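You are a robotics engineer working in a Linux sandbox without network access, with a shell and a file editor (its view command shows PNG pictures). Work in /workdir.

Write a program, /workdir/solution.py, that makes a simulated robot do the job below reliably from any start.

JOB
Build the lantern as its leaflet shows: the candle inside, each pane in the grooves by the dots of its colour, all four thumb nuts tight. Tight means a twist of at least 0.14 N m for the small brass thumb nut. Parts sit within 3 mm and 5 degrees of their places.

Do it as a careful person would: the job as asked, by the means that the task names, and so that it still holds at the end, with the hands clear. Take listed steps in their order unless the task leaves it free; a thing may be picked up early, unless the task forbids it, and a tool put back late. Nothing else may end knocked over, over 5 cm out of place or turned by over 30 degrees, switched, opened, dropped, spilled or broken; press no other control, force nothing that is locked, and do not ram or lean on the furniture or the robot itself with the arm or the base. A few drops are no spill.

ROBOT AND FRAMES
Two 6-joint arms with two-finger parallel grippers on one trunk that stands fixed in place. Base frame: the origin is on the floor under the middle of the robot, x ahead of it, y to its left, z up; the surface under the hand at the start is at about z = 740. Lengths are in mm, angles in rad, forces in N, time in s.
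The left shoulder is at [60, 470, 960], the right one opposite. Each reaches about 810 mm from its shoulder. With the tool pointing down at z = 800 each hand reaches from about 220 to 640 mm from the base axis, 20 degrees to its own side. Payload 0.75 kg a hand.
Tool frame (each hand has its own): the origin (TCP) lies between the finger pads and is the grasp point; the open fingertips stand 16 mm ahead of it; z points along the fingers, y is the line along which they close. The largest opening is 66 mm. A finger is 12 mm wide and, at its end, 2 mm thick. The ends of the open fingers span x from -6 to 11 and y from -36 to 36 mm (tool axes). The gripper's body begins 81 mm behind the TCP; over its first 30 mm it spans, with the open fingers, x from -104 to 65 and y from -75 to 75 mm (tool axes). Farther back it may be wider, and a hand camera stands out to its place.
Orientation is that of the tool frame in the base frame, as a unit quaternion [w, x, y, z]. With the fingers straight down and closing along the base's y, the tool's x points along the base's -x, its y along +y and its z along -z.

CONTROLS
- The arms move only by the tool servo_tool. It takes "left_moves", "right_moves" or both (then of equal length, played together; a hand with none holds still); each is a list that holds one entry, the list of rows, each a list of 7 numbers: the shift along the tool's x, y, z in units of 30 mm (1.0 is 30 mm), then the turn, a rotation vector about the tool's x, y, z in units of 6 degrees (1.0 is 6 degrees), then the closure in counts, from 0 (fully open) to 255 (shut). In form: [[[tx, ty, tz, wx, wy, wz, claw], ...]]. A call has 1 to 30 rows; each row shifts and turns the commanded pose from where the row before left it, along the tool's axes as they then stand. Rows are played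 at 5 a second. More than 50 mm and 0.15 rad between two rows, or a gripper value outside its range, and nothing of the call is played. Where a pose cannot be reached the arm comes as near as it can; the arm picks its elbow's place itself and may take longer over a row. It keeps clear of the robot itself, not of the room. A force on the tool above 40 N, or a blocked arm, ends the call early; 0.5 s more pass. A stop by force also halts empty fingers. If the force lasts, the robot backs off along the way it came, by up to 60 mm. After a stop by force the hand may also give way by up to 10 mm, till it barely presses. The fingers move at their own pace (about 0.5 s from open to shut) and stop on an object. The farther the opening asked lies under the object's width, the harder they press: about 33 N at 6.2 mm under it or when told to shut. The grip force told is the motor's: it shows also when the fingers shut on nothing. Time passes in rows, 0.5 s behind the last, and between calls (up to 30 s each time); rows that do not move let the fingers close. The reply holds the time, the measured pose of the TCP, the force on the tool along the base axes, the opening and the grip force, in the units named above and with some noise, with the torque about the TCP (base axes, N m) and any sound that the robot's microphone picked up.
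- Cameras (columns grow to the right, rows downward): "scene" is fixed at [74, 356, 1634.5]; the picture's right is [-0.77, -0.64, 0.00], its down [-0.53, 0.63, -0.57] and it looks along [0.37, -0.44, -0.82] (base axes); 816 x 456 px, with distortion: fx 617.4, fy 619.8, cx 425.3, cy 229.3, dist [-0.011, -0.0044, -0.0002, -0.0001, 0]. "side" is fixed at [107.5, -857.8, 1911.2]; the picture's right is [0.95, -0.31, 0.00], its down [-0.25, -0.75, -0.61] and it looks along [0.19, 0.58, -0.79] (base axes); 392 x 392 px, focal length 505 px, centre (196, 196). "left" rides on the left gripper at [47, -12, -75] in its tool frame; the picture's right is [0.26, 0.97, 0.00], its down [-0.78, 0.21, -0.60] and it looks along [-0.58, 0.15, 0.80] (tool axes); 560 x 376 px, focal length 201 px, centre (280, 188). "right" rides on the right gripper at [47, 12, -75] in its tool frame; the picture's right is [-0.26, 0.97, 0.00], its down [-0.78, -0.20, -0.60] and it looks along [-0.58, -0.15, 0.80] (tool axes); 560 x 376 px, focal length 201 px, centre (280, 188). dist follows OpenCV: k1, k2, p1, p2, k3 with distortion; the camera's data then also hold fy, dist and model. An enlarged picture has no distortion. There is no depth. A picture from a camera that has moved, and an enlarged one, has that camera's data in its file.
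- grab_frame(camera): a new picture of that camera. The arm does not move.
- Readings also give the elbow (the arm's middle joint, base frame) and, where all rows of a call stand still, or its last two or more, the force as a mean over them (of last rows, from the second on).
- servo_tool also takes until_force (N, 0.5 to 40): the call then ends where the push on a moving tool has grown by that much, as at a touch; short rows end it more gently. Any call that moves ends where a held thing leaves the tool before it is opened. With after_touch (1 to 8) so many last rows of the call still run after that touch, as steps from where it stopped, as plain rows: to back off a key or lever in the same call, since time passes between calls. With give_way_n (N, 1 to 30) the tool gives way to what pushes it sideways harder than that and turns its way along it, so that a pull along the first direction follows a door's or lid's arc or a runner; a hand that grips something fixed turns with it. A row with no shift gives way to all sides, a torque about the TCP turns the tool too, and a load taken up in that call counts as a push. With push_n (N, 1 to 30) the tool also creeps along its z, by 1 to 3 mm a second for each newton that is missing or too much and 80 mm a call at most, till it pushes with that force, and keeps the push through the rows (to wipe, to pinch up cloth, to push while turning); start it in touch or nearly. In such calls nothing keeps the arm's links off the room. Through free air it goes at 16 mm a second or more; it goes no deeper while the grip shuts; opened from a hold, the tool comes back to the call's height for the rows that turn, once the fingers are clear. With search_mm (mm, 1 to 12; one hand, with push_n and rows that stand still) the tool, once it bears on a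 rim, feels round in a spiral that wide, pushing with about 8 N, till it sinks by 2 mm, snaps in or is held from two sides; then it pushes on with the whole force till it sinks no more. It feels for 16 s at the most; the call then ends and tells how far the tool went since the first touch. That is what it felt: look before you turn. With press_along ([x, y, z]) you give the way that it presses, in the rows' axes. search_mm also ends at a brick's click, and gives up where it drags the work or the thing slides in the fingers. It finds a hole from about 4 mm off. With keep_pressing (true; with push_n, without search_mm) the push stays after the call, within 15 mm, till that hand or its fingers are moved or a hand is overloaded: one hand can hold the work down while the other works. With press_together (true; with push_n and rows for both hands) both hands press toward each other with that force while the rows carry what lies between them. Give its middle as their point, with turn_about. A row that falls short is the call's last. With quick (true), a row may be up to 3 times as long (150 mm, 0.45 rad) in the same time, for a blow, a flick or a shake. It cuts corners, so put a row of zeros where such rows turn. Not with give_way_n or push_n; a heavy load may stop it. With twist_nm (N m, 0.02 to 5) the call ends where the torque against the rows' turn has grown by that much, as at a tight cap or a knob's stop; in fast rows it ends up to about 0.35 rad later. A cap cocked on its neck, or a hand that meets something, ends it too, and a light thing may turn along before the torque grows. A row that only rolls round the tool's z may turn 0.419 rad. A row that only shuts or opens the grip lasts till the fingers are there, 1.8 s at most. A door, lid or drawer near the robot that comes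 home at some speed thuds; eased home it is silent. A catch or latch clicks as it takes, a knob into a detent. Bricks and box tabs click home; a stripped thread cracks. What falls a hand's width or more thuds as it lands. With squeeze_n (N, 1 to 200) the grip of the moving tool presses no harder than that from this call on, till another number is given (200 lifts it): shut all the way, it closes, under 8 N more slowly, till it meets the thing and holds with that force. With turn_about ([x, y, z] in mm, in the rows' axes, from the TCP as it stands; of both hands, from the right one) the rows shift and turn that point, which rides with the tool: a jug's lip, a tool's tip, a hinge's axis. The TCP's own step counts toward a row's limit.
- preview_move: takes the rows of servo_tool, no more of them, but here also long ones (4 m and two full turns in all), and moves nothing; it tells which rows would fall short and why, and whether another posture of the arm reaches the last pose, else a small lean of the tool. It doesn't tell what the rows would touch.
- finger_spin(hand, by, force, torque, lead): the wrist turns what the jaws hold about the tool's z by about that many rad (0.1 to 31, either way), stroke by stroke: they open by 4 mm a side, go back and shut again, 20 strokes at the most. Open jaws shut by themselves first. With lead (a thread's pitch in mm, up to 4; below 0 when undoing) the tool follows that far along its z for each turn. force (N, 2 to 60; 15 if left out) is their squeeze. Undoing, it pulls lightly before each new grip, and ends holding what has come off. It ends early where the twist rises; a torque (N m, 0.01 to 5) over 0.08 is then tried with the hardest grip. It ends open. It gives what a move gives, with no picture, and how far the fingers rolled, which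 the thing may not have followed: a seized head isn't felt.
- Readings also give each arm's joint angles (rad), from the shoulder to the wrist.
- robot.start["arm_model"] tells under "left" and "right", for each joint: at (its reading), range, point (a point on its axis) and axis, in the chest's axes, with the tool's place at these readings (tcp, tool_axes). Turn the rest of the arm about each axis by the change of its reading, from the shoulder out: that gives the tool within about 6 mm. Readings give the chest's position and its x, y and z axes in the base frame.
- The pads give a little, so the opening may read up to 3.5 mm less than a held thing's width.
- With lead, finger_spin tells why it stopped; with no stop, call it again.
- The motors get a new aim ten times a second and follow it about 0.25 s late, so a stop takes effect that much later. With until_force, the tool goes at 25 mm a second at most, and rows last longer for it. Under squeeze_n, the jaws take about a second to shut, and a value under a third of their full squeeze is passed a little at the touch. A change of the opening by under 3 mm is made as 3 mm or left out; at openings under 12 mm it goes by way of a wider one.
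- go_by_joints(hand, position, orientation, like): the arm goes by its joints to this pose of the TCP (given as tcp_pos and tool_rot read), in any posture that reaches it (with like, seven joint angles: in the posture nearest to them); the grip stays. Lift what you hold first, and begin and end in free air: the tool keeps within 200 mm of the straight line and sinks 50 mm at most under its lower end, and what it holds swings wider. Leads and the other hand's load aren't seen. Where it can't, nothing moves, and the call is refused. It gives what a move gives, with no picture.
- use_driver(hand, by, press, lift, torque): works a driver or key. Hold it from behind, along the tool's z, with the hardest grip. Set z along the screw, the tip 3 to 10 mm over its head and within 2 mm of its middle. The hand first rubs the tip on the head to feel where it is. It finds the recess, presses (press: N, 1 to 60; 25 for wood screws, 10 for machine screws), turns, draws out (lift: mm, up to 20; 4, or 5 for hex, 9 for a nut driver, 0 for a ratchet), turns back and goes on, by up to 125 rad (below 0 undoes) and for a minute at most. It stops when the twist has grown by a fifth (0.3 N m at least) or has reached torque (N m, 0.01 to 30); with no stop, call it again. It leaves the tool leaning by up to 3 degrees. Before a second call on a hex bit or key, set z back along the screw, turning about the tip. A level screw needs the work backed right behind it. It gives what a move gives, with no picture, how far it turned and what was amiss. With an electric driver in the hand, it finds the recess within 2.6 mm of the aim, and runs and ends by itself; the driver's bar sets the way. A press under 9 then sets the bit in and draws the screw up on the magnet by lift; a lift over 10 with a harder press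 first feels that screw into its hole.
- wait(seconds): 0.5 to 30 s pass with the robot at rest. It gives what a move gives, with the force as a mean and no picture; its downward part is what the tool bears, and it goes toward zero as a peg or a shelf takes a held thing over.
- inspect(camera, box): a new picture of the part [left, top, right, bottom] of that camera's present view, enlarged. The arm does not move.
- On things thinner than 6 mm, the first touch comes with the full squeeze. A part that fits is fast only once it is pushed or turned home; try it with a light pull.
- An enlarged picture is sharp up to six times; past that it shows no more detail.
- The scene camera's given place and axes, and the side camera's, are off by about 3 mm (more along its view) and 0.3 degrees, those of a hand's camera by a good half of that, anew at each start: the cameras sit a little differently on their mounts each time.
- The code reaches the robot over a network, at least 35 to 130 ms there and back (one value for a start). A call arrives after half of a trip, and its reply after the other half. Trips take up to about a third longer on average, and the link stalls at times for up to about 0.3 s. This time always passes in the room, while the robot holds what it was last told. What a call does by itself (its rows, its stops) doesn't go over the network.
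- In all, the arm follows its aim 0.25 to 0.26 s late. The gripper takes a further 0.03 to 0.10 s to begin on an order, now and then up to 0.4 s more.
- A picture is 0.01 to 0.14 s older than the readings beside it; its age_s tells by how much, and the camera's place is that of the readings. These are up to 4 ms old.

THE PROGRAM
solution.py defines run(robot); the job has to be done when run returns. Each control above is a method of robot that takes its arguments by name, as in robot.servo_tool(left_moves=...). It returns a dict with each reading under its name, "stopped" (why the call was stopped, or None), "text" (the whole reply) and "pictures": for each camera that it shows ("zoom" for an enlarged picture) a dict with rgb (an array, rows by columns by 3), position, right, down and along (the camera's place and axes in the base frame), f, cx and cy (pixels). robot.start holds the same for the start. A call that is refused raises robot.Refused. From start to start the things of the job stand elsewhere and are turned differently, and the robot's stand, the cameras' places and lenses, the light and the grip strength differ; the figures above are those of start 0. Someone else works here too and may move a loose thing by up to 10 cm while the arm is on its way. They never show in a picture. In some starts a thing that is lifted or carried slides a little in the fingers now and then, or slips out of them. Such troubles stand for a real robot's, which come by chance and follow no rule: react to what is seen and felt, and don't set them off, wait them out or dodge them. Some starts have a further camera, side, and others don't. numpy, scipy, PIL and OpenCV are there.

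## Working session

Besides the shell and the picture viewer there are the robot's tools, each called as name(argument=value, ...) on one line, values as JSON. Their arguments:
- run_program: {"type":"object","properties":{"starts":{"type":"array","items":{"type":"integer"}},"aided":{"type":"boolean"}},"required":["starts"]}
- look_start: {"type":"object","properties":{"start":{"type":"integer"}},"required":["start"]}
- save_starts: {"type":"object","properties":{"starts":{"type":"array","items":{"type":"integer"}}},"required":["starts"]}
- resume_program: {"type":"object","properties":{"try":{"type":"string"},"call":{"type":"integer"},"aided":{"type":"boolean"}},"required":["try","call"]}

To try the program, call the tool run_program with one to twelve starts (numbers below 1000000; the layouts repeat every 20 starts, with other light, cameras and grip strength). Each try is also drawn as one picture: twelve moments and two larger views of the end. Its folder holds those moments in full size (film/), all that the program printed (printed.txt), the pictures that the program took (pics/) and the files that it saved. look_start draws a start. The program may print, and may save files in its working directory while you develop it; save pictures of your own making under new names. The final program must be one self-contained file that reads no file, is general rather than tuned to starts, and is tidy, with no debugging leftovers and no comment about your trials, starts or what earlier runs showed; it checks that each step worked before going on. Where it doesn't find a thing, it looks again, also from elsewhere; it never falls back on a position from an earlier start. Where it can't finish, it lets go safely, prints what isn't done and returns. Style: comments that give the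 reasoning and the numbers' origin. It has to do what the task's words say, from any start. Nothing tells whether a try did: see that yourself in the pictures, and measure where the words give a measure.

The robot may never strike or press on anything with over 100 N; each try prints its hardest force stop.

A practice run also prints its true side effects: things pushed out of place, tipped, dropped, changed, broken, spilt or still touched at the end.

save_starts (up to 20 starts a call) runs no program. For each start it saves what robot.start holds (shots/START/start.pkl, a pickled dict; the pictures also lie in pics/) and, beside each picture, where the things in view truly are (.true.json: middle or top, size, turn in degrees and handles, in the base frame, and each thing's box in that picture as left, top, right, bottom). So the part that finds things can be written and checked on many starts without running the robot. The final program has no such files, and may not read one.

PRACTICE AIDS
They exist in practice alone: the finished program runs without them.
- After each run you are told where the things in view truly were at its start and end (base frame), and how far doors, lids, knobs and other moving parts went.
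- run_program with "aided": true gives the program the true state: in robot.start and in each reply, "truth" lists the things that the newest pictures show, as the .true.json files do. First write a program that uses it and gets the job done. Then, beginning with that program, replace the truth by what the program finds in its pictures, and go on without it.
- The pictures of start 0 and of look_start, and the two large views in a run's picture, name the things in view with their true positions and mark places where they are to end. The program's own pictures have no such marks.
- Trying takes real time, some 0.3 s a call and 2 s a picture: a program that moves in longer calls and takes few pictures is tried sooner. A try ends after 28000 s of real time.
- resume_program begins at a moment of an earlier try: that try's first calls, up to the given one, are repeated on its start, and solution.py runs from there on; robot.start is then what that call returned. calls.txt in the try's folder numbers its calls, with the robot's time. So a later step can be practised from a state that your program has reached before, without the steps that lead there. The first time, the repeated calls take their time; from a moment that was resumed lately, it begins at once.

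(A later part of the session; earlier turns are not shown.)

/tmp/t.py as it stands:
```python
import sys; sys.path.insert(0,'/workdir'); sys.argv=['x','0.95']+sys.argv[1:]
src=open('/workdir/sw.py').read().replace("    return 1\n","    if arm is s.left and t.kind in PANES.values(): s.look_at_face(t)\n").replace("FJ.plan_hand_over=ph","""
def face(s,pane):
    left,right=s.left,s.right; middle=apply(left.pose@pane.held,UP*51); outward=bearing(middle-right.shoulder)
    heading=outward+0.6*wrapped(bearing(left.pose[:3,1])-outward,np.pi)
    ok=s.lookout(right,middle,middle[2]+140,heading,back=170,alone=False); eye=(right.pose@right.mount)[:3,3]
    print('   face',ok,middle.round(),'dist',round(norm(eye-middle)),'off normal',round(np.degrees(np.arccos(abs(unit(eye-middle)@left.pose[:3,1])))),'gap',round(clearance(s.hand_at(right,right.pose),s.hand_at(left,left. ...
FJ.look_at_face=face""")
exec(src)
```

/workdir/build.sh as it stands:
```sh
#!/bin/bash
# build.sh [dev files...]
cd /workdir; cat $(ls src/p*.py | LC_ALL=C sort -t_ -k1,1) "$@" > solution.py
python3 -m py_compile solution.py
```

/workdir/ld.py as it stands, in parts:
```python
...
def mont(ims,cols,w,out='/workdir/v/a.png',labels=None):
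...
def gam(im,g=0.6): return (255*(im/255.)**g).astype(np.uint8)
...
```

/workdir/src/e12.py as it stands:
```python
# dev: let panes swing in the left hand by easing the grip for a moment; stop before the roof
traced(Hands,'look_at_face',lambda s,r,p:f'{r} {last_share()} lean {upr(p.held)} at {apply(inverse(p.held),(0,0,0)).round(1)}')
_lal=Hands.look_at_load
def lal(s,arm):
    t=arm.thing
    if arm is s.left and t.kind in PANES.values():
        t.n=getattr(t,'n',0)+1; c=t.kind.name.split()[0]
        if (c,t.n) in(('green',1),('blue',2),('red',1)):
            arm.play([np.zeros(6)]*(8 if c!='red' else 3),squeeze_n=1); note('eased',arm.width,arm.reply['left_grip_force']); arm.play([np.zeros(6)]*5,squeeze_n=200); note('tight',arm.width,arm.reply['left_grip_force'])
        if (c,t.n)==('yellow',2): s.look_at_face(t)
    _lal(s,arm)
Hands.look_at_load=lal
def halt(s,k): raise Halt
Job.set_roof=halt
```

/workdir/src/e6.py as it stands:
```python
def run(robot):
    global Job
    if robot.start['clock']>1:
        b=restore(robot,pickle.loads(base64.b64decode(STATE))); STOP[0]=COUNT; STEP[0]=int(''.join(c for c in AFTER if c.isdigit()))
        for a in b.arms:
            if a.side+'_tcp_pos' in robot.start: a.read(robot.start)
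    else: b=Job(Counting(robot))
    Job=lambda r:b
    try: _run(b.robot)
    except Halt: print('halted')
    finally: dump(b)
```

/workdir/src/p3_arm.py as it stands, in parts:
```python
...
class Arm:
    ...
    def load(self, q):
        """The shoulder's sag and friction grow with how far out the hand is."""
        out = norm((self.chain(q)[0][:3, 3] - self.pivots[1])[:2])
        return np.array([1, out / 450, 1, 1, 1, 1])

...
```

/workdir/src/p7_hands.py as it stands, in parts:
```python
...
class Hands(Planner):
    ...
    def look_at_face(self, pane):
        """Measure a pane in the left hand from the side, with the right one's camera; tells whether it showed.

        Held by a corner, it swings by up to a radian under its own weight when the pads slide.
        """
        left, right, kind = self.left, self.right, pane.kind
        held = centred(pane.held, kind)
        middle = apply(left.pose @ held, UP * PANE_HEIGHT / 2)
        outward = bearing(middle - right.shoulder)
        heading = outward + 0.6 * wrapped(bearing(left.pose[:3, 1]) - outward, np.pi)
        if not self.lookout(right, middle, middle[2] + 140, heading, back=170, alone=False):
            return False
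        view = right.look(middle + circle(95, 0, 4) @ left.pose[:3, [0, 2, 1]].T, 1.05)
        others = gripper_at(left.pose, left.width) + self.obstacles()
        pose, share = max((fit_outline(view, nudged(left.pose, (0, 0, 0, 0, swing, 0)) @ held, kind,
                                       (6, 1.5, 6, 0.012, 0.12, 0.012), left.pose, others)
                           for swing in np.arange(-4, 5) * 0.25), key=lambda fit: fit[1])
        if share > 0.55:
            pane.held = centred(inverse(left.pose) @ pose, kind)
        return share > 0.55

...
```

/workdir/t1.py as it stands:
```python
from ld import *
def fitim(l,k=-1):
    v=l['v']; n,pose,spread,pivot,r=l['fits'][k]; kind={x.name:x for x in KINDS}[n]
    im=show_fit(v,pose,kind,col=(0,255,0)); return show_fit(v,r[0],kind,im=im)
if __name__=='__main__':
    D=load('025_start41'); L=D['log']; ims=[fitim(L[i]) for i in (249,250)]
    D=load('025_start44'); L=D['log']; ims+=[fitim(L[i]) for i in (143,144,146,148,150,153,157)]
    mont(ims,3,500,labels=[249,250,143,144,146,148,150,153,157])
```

```bash
cd /workdir && sed -i 's/heading = outward + 0.6 \* wrapped/heading = outward + 0.8 * wrapped/; s/middle\[2\] + 140, heading, back=170, alone=False/middle[2] + 140, heading, back=220, alone=False/' src/p7_hands.py && sed -i 's/outward+0.6\*/outward+0.8*/; s/back=170/back=220/' /tmp/t.py && ./build.sh src/dev.py src/e6.py src/e12.py; (timeout 550 python3 /tmp/t.py 0 3 5 11 > /tmp/a.txt 2>&1 &) ; timeout 550 python3 /tmp/t.py 16 7 9 13 > /tmp/b.txt 2>&1; sleep 15; cat /tmp/a.txt /tmp/b.txt | awk '/face/{printf "%s/%s/%s/%s ", $2,$(NF-5),$(NF-2),$NF; next} {print}'
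```

```text
True/261/33/38 True/261/49/40 True/261/33/40 True/261/49/40 True/276/31/40 True/261/49/40 True/261/33/40 True/261/49/40 0 panes ok {}
True/261/33/39 True/261/42/40 True/261/33/39 True/261/42/40 True/294/29/40 True/261/46/40 True/261/33/39 True/261/45/40 3 panes ok {}
True/261/34/37 True/261/46/40 True/261/34/38 True/261/46/40 True/273/33/40 True/261/46/40 True/261/34/39 True/261/49/40 5 panes ok {}
True/261/34/36 True/261/49/40 True/261/34/38 True/261/49/40 True/261/34/38 True/261/49/40 True/261/34/38 True/261/49/40 11 panes ok {}
True/261/34/36 True/261/56/40 True/261/34/38 True/261/49/40 True/261/34/38 True/261/49/40 16 panes ok {}
True/261/33/38 True/261/56/40 True/261/33/39 True/261/56/40 True/307/30/40 True/261/56/40 True/275/32/40 True/261/49/40 7 panes ok {}
True/272/33/40 True/261/60/40 True/261/34/38 True/261/60/40 True/316/32/40 True/261/49/40 True/286/33/40 True/261/49/40 9 panes ok {}
True/306/30/40 True/261/49/40 True/275/32/40 True/261/49/40 True/359/27/40 True/261/49/40 True/324/29/40 True/261/49/40 13 panes ok {}
```

run_program(starts=[56,60,67,49,63,65], aided=true)

```text
start 56: the program ran to its end; ended at 719 s after 480 calls; force stops 0; side effects: none; picture: runs/039_start56/film.png
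truly, at the start (base frame, mm): weighted lantern base middle [476.0, -162.0, 812.0], turned -94.0 degrees; grooved post middle [597.0, -267.0, 800.0], turned -90.0 degrees; grooved post middle [597.0, -319.0, 800.0], turned -90.0 degrees; grooved post middle [597.0, -371.0, 800.0], turned -90.0 degrees; grooved post middle [597.0, -423.0, 800.0], turned -90.0 degrees; red pane middle [538.0, 69.0, 798.0], turned 8.0 degrees; yellow pane middle [531.0, 118.0, 798.0], turned 8.0 degrees; blue pane middle [553.0, -30.0, 798.0], turned 8.0 degrees; green pane middle [546.0, 19.0, 798.0], turned 8.0 degrees; battery candle middle [411.0, 26.0, 761.0], turned -134.0 degrees; lantern roof middle [459.0, -516.0, 759.0], turned -10.0 degrees; small brass thumb nut middle [525.0, -344.0, 748.0], turned 104.0 degrees; small brass thumb nut middle [422.0, -331.0, 748.0], turned 15.0 degrees; small brass thumb nut middle [585.0, -165.0, 748.0], turned 73.0 degrees; small brass thumb nut middle [465.0, -288.0, 748.0], turned 127.0 degrees; small teal petal middle [384.0, 589.0, 745.0], turned -92.0 degrees
truly, at the end (base frame, mm): weighted lantern base middle [447.0, -198.0, 812.0], turned -95.0 degrees; grooved post middle [397.0, -240.0, 812.0], turned -95.0 degrees; grooved post middle [404.0, -147.0, 812.0], turned -96.0 degrees; grooved post middle [490.0, -248.0, 812.0], turned 175.0 degrees; grooved post middle [498.0, -154.0, 812.0], turned 173.0 degrees; red pane middle [538.0, 69.0, 798.0], turned 8.0 degrees; yellow pane middle [531.0, 118.0, 798.0], turned 8.0 degrees; blue pane middle [430.0, -80.0, 753.0], turned -12.0 degrees; green pane middle [451.0, -151.0, 814.0], turned -4.0 degrees; battery candle middle [448.0, -197.0, 779.0], turned -139.0 degrees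; lantern roof middle [459.0, -516.0, 759.0], turned -10.0 degrees; small brass thumb nut middle [525.0, -344.0, 748.0], turned 104.0 degrees; small brass thumb nut middle [422.0, -331.0, 748.0], turned 15.0 degrees; small brass thumb nut middle [434.0, -392.0, 748.0], turned -21.0 degrees; small brass thumb nut middle [514.0, -408.0, 748.0], turned 38.0 degrees; pane holder middle [542.0, 44.0, 753.0], turned -82.0 degrees
Trouble: the base's dots don't show
Trouble: the base's dots don't show
Trouble: the base's dots don't show
Trouble: the base's dots don't show
Trouble: the base's dots don't show
Trouble: the base's dots don't show
Trouble: the base's dots don't show
Trouble: the blue pane isn't at [426. -60.] any more
Not done: blue pane, yellow pane, red pane, roof, nut.

start 60: the program ran to its end; ended at 847 s after 570 calls; force stops 0; side effects: none; picture: runs/039_start60/film.png
truly, at the start (base frame, mm): weighted lantern base middle [422.0, -77.0, 812.0], turned 125.0 degrees; grooved post middle [495.0, -287.0, 800.0], turned -90.0 degrees; grooved post middle [495.0, -339.0, 800.0], turned -90.0 degrees; grooved post middle [495.0, -391.0, 800.0], turned -90.0 degrees; grooved post middle [495.0, -443.0, 800.0], turned -90.0 degrees; red pane middle [471.0, 216.0, 798.0], turned -3.0 degrees; yellow pane middle [473.0, 266.0, 798.0], turned -3.0 degrees; blue pane middle [465.0, 116.0, 798.0], turned -3.0 degrees; green pane middle [468.0, 166.0, 798.0], turned -3.0 degrees; battery candle middle [365.0, 73.0, 761.0], turned 22.0 degrees; lantern roof middle [351.0, -434.0, 759.0], turned -38.0 degrees; small brass thumb nut middle [306.0, -205.0, 748.0], turned -162.0 degrees; small brass thumb nut middle [336.0, -309.0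, 748.0], turned -97.0 degrees; small brass thumb nut middle [360.0, -208.0, 748.0], turned 38.0 degrees; small brass thumb nut middle [433.0, -312.0, 748.0], turned 133.0 degrees; post holder middle [495.0, -365.0, 753.0], turned -90.0 degrees
truly, at the end (base frame, mm): weighted lantern base middle [378.0, -82.0, 812.0], turned 138.0 degrees; grooved post middle [382.0, -148.0, 812.0], turned -44.0 degrees; grooved post middle [312.0, -87.0, 812.0], turned -132.0 degrees; grooved post middle [444.0, -78.0, 812.0], turned -135.0 degrees; grooved post middle [374.0, -16.0, 812.0], turned -128.0 degrees; red pane middle [410.0, -47.0, 814.0], turned -42.0 degrees; yellow pane middle [344.0, -51.0, 814.0], turned 49.0 degrees; blue pane middle [347.0, -117.0, 814.0], turned 139.0 degrees; green pane middle [413.0, -113.0, 814.0], turned 48.0 degrees; battery candle middle [378.0, -82.0, 779.0], turned -89.0 degrees; lantern roof middle [351.0, -434.0, 759.0], turned -38.0 degrees; small brass thumb nut middle [306.0, -205.0, 748.0], turned -162.0 degrees; small brass thumb nut middle [336.0, -309.0, 748.0], turned -97.0 degrees; small brass thumb nut middle [295.0, -263.0, 748.0], turned 83.0 degrees; small brass thumb nut middle [433.0, -312.0, 748.0], turned 133.0 degrees; leaflet middle [647.0, -146.0, 873.0], turned -90.0 degrees
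Trouble: the candle isn't at [357.  72.] any more
halted

start 67: the program ran to its end; ended at 931 s after 610 calls; force stops 0; side effects: none; picture: runs/039_start67/film.png
truly, at the start (base frame, mm): weighted lantern base middle [477.0, -7.0, 812.0], turned -119.0 degrees; grooved post middle [532.0, -257.0, 800.0], turned -90.0 degrees; grooved post middle [532.0, -309.0, 800.0], turned -90.0 degrees; grooved post middle [532.0, -361.0, 800.0], turned -90.0 degrees; grooved post middle [532.0, -413.0, 800.0], turned -90.0 degrees; red pane middle [519.0, 230.0, 798.0], turned 0.0 degrees; yellow pane middle [519.0, 280.0, 798.0], turned 0.0 degrees; blue pane middle [519.0, 130.0, 798.0], turned 0.0 degrees; green pane middle [519.0, 180.0, 798.0], turned 0.0 degrees; battery candle middle [361.0, 187.0, 761.0], turned 63.0 degrees; lantern roof middle [404.0, -319.0, 759.0], turned -79.0 degrees; small brass thumb nut middle [434.0, -147.0, 748.0], turned 149.0 degrees; small brass thumb nut middle [350.0, -73.0, 748.0], turned -89.0 degrees; small brass thumb nut middle [484.0, -169.0, 748.0], turned -165.0 degrees; small brass thumb nut middle [542.0, -169.0, 748.0], turned 80.0 degrees; post holder middle [532.0, -335.0, 753.0], turned -90.0 degrees
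truly, at the end (base frame, mm): weighted lantern base middle [405.0, -155.0, 812.0], turned -74.0 degrees; grooved post middle [374.0, -213.0, 812.0], turned -75.0 degrees; grooved post middle [348.0, -122.0, 812.0], turned -163.0 degrees; grooved post middle [464.0, -186.0, 812.0], turned -165.0 degrees; grooved post middle [438.0, -97.0, 812.0], turned -161.0 degrees; red pane middle [361.0, -166.0, 814.0], turned 106.0 degrees; yellow pane middle [419.0, -199.0, 814.0], turned -164.0 degrees; blue pane middle [451.0, -142.0, 814.0], turned -74.0 degrees; green pane middle [393.0, -110.0, 814.0], turned 15.0 degrees; battery candle middle [406.0, -154.0, 779.0], turned 34.0 degrees; lantern roof middle [404.0, -319.0, 759.0], turned -79.0 degrees; small brass thumb nut middle [374.0, 84.0, 748.0], turned 172.0 degrees; small brass thumb nut middle [386.0, 51.0, 748.0], turned -108.0 degrees; small brass thumb nut middle [375.0, 134.0, 748.0], turned -77.0 degrees; small brass thumb nut middle [356.0, 17.0, 748.0], turned 80.0 degrees; post holder middle [529.0, -335.0, 753.0], turned -90.0 degrees
halted

start 49: the program ran to its end; ended at 843 s after 541 calls; force stops 0; side effects: none; picture: runs/039_start49/film.png
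truly, at the start (base frame, mm): weighted lantern base middle [455.0, -91.0, 812.0], turned -87.0 degrees; grooved post middle [482.0, -233.0, 800.0], turned -89.0 degrees; grooved post middle [483.0, -285.0, 800.0], turned -89.0 degrees; grooved post middle [484.0, -337.0, 800.0], turned -89.0 degrees; grooved post middle [485.0, -389.0, 800.0], turned -89.0 degrees; red pane middle [446.0, 273.0, 798.0], turned 18.0 degrees; yellow pane middle [431.0, 320.0, 798.0], turned 18.0 degrees; blue pane middle [477.0, 178.0, 798.0], turned 18.0 degrees; green pane middle [462.0, 225.0, 798.0], turned 18.0 degrees; battery candle middle [335.0, 25.0, 761.0], turned 75.0 degrees; lantern roof middle [354.0, -342.0, 759.0], turned -16.0 degrees; small brass thumb nut middle [397.0, 40.0, 748.0], turned 39.0 degrees; small brass thumb nut middle [337.0, -172.0, 748.0], turned 23.0 degrees; small brass thumb nut middle [353.0, -119.0, 748.0], turned -53.0 degrees; small brass thumb nut middle [425.0, -217.0, 748.0], turned -171.0 degrees; post holder middle [484.0, -311.0, 753.0], turned -89.0 degrees
truly, at the end (base frame, mm): weighted lantern base middle [381.0, -86.0, 812.0], turned -42.0 degrees; grooved post middle [385.0, -153.0, 812.0], turned -39.0 degrees; grooved post middle [315.0, -90.0, 812.0], turned -131.0 degrees; grooved post middle [448.0, -82.0, 812.0], turned -132.0 degrees; grooved post middle [377.0, -20.0, 812.0], turned -129.0 degrees; red pane middle [351.0, -122.0, 814.0], turned 138.0 degrees; yellow pane middle [417.0, -117.0, 814.0], turned 48.0 degrees; blue pane middle [412.0, -50.0, 814.0], turned -42.0 degrees; green pane middle [346.0, -55.0, 814.0], turned 48.0 degrees; battery candle middle [382.0, -86.0, 779.0], turned -57.0 degrees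; lantern roof middle [354.0, -342.0, 759.0], turned -16.0 degrees; small brass thumb nut middle [397.0, 40.0, 748.0], turned 39.0 degrees; small brass thumb nut middle [301.0, -220.0, 748.0], turned 0.0 degrees; small brass thumb nut middle [336.0, 104.0, 748.0], turned 36.0 degrees; small brass thumb nut middle [413.0, -253.0, 748.0], turned 144.0 degrees; post holder middle [484.0, -311.0, 753.0], turned -89.0 degrees
halted

start 63: the program ran to its end; ended at 908 s after 593 calls; force stops 0; side effects: none; picture: runs/039_start63/film.png
truly, at the start (base frame, mm): weighted lantern base middle [451.0, 57.0, 812.0], turned -87.0 degrees; grooved post middle [495.0, -187.0, 800.0], turned -90.0 degrees; grooved post middle [495.0, -239.0, 800.0], turned -90.0 degrees; grooved post middle [495.0, -291.0, 800.0], turned -90.0 degrees; grooved post middle [495.0, -343.0, 800.0], turned -90.0 degrees; red pane middle [388.0, 306.0, 798.0], turned -5.0 degrees; yellow pane middle [393.0, 356.0, 798.0], turned -5.0 degrees; blue pane middle [379.0, 207.0, 798.0], turned -5.0 degrees; green pane middle [384.0, 256.0, 798.0], turned -5.0 degrees; battery candle middle [332.0, 139.0, 761.0], turned -103.0 degrees; lantern roof middle [361.0, -348.0, 759.0], turned -64.0 degrees; small brass thumb nut middle [320.0, -35.0, 748.0], turned -38.0 degrees; small brass thumb nut middle [375.0, -220.0, 748.0], turned 83.0 degrees; small brass thumb nut middle [508.0, -124.0, 748.0], turned -59.0 degrees; small brass thumb nut middle [387.0, -80.0, 748.0], turned 14.0 degrees; pane holder middle [386.0, 281.0, 753.0], turned -95.0 degrees
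truly, at the end (base frame, mm): weighted lantern base middle [347.0, -100.0, 812.0], turned -93.0 degrees; grooved post middle [298.0, -144.0, 812.0], turned 0.0 degrees; grooved post middle [392.0, -149.0, 812.0], turned 176.0 degrees; grooved post middle [302.0, -51.0, 812.0], turned -93.0 degrees; grooved post middle [397.0, -56.0, 812.0], turned -91.0 degrees; red pane middle [300.0, -97.0, 814.0], turned 87.0 degrees; yellow pane middle [346.0, -146.0, 814.0], turned 177.0 degrees; blue pane middle [395.0, -102.0, 814.0], turned -93.0 degrees; green pane middle [350.0, -53.0, 814.0], turned -3.0 degrees; battery candle middle [347.0, -99.0, 779.0], turned -105.0 degrees; lantern roof middle [361.0, -348.0, 759.0], turned -64.0 degrees; small brass thumb nut middle [471.0, -399.0, 748.0], turned -18.0 degrees; small brass thumb nut middle [375.0, -220.0, 748.0], turned 83.0 degrees; small brass thumb nut middle [311.0, -223.0, 748.0], turned -127.0 degrees; small brass thumb nut middle [311.0, -272.0, 748.0], turned 81.0 degrees; pane holder middle [386.0, 281.0, 753.0], turned -95.0 degrees
Trouble: the candle won't go in
halted

start 65: the program ran to its end; ended at 750 s after 526 calls; force stops 0; side effects: none; picture: runs/039_start65/film.png
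truly, at the start (base frame, mm): weighted lantern base middle [456.0, -96.0, 812.0], turned 19.0 degrees; grooved post middle [532.0, -356.0, 800.0], turned -86.0 degrees; grooved post middle [536.0, -408.0, 800.0], turned -86.0 degrees; grooved post middle [540.0, -460.0, 800.0], turned -86.0 degrees; grooved post middle [544.0, -512.0, 800.0], turned -86.0 degrees; red pane middle [492.0, 174.0, 798.0], turned 12.0 degrees; yellow pane middle [481.0, 223.0, 798.0], turned 12.0 degrees; blue pane middle [513.0, 76.0, 798.0], turned 12.0 degrees; green pane middle [503.0, 125.0, 798.0], turned 12.0 degrees; battery candle middle [385.0, 40.0, 761.0], turned 106.0 degrees; lantern roof middle [397.0, -457.0, 759.0], turned -85.0 degrees; small brass thumb nut middle [368.0, -288.0, 748.0], turned -172.0 degrees; small brass thumb nut middle [525.0, -233.0, 748.0], turned 176.0 degrees; small brass thumb nut middle [478.0, -230.0, 748.0], turned 169.0 degrees; small brass thumb nut middle [569.0, -269.0, 748.0], turned 93.0 degrees; pane holder middle [497.0, 149.0, 753.0], turned -78.0 degrees
truly, at the end (base frame, mm): weighted lantern base middle [398.0, -133.0, 812.0], turned -3.0 degrees; grooved post middle [442.0, -183.0, 812.0], turned -94.0 degrees; grooved post middle [448.0, -89.0, 812.0], turned -92.0 degrees; grooved post middle [354.0, -84.0, 812.0], turned 90.0 degrees; grooved post middle [349.0, -177.0, 812.0], turned -3.0 degrees; red pane middle [396.0, -179.0, 814.0], turned 177.0 degrees; yellow pane middle [446.0, -136.0, 814.0], turned -94.0 degrees; blue pane middle [402.0, -86.0, 814.0], turned -4.0 degrees; green pane middle [352.0, -130.0, 814.0], turned 87.0 degrees; battery candle middle [398.0, -133.0, 779.0], turned 127.0 degrees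; lantern roof middle [397.0, -457.0, 759.0], turned -85.0 degrees; small brass thumb nut middle [368.0, -288.0, 748.0], turned -172.0 degrees; small brass thumb nut middle [525.0, -233.0, 748.0], turned 176.0 degrees; small brass thumb nut middle [410.0, -334.0, 748.0], turned -168.0 degrees; small brass thumb nut middle [569.0, -269.0, 748.0], turned 93.0 degrees; pane holder middle [497.0, 149.0, 753.0], turned -78.0 degrees
halted
```

```bash
cd /workdir && for s in 56 60 67 49 63 65; do echo == $s; grep -h "look_at_face\|eased\|TROUBLE" runs/039_start$s/note.txt | cut -c1-175; done
```

```text
== 56
[375|127] eased 2.6 3.1
[432|142] TROUBLE 10blue Trouble("the base's dots don't show") advance set_pane set_in enter aim look_at_base
[438|144] TROUBLE 12blue Trouble("the base's dots don't show") advance set_pane set_in enter aim look_at_base
[444|146] TROUBLE 14blue Trouble("the base's dots don't show") advance set_pane set_in enter aim look_at_base
[450|148] TROUBLE 16blue Trouble("the base's dots don't show") advance set_pane set_in enter aim look_at_base
[456|150] TROUBLE 18blue Trouble("the base's dots don't show") advance set_pane set_in enter aim look_at_base
[462|152] TROUBLE 20blue Trouble("the base's dots don't show") advance set_pane set_in enter aim look_at_base
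[468|154] TROUBLE 22blue Trouble("the base's dots don't show") advance set_pane set_in enter aim look_at_base
[480|156] TROUBLE 23withdraw Trouble("the blue pane isn't at [426. -60.] any more") withdraw set_aside put_down look_again
== 60
[168|80] TROUBLE 4candle Trouble("the candle isn't at [357.  72.] any more") advance set_candle take_small ferry take look_again
[345|123] eased 2.7 2.3
[395|136] eased 2.7 2.1
[471|157] look_at_face True [0.18, 0.29, 0.21, 0.89, 0.87, 0.88, 0.73, 0.34, 0.19] lean [-69.   0.] at [35. -0. 77.]
[529|168] eased 2.7 2.5
[535|171] look_at_face True [0.2, 0.21, 0.97, 0.97, 0.97, 0.97, 0.97, 0.19, 0.15] lean [-68.7   0. ] at [33.9 -0.  75.1]
== 67
[404|121] eased 2.8 3.0
[454|134] eased 2.8 2.6
[511|147] look_at_face True [0.21, 0.22, 0.93, 0.91, 0.91, 0.91, 0.91, 0.44, 0.34] lean [-68.9   0. ] at [-33.1   0.   77. ]
[568|162] eased 2.8 2.7
== 49
[347|115] eased 2.8 3.4
[402|130] look_at_face True [0.32, 0.22, 0.27, 0.28, 0.89, 0.86, 0.85, 0.21, 0.23] lean [-83.3  -0. ] at [-37.8  -0.   83.8]
[405|130] eased 2.8 3.6
[452|143] look_at_face True [0.44, 0.41, 0.19, 0.93, 0.92, 0.93, 0.9, 0.34, 0.25] lean [-73.5   0. ] at [-33.8  -0.   75.3]
[498|155] eased 2.8 3.3
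== 63
[264|101] TROUBLE 4candle Trouble("the candle won't go in") advance set_candle set_in enter
[412|140] eased 2.7 3.7
[419|143] look_at_face True [0.21, 0.15, 0.96, 0.96, 0.96, 0.96, 0.87, 0.15, 0.19] lean [-59.5   0. ] at [31.5 -0.  74.7]
[464|154] eased 2.7 3.9
[506|167] look_at_face True [0.36, 0.21, 0.18, 0.96, 0.95, 0.95, 0.95, 0.19, 0.45] lean [-52.1  -0. ] at [30.9  0.  75.6]
[552|178] eased 2.7 3.3
[556|180] look_at_face True [0.23, 0.2, 0.97, 0.97, 0.97, 0.98, 0.97, 0.22, 0.2] lean [-51.9  -0. ] at [32.7  0.  72.4]
== 65
[337|115] eased 2.8 3.0
[386|128] eased 2.8 3.4
[440|141] look_at_face True [0.26, 0.21, 0.88, 0.91, 0.91, 0.91, 0.89, 0.33, 0.23] lean [-68.7   0. ] at [-32.1   0.   74.7]
[488|152] eased 2.8 2.9
```

```bash
cd /workdir && sed -n '/checkpoint 9green/,/TROUBLE 12blue/p' runs/039_start56/note.txt | cut -c1-200; cat > t4.py <<'E'
from t1 import *
D=load('039_start56'); L=D['log']
ims=[];lab=[]
for i in range(136,145):
    l=L[i]
    if l.get('fits'):
        k=int(np.argmax([f[-1][1] for f in l['fits']]))
        ims.append(fitim(l,k)); lab.append(f"{i} {l['v'].side} {l['fits'][k][-1][1]:.2f}")
    else: ims.append(gam(l['v'].rgb)); lab.append(f"{i} {[int(d[-1][1]) for d in l.get('dots',[])][:8]}")
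mont(ims,3,520,labels=lab)
E
python3 t4.py
```

```text
[414|138] == checkpoint 9green clock 606.9
[417|139] look_again blue pane [552.1 -33.6] moved 3.2 [0.93]
[419|140] look_again blue pane [552.5 -33.5] moved 0.4 [0.86]
[419|140] trim [-0.1  0.1 -0.  -0.3  0.1  0.2] -> [-0.1  0.1 -0.  -0.3  0.1  0.2] 0 True
[427|140] trim [ 0.3 -1.3 -6.  -0.1  0.2 -0.3] -> [-0.1  0.3 -0.4 -0.1  0.8 -0.3] 7 True
[430|141] look_at_load blue pane at [ 16.6   0.4 -12. ] foot [74.2  0.7 61. ] lean [-38.3  -0.2] w 1.7 [0.98]
[432|142] TROUBLE 10blue Trouble("the base's dots don't show") advance set_pane set_in enter aim look_at_base
[436|143] look_at_base [ 445.1 -200.2  762.1    0.1   -0.1  -95.1] [46, 28, 0, 0]
[438|144] TROUBLE 12blue Trouble("the base's dots don't show") advance set_pane set_in enter aim look_at_base
```

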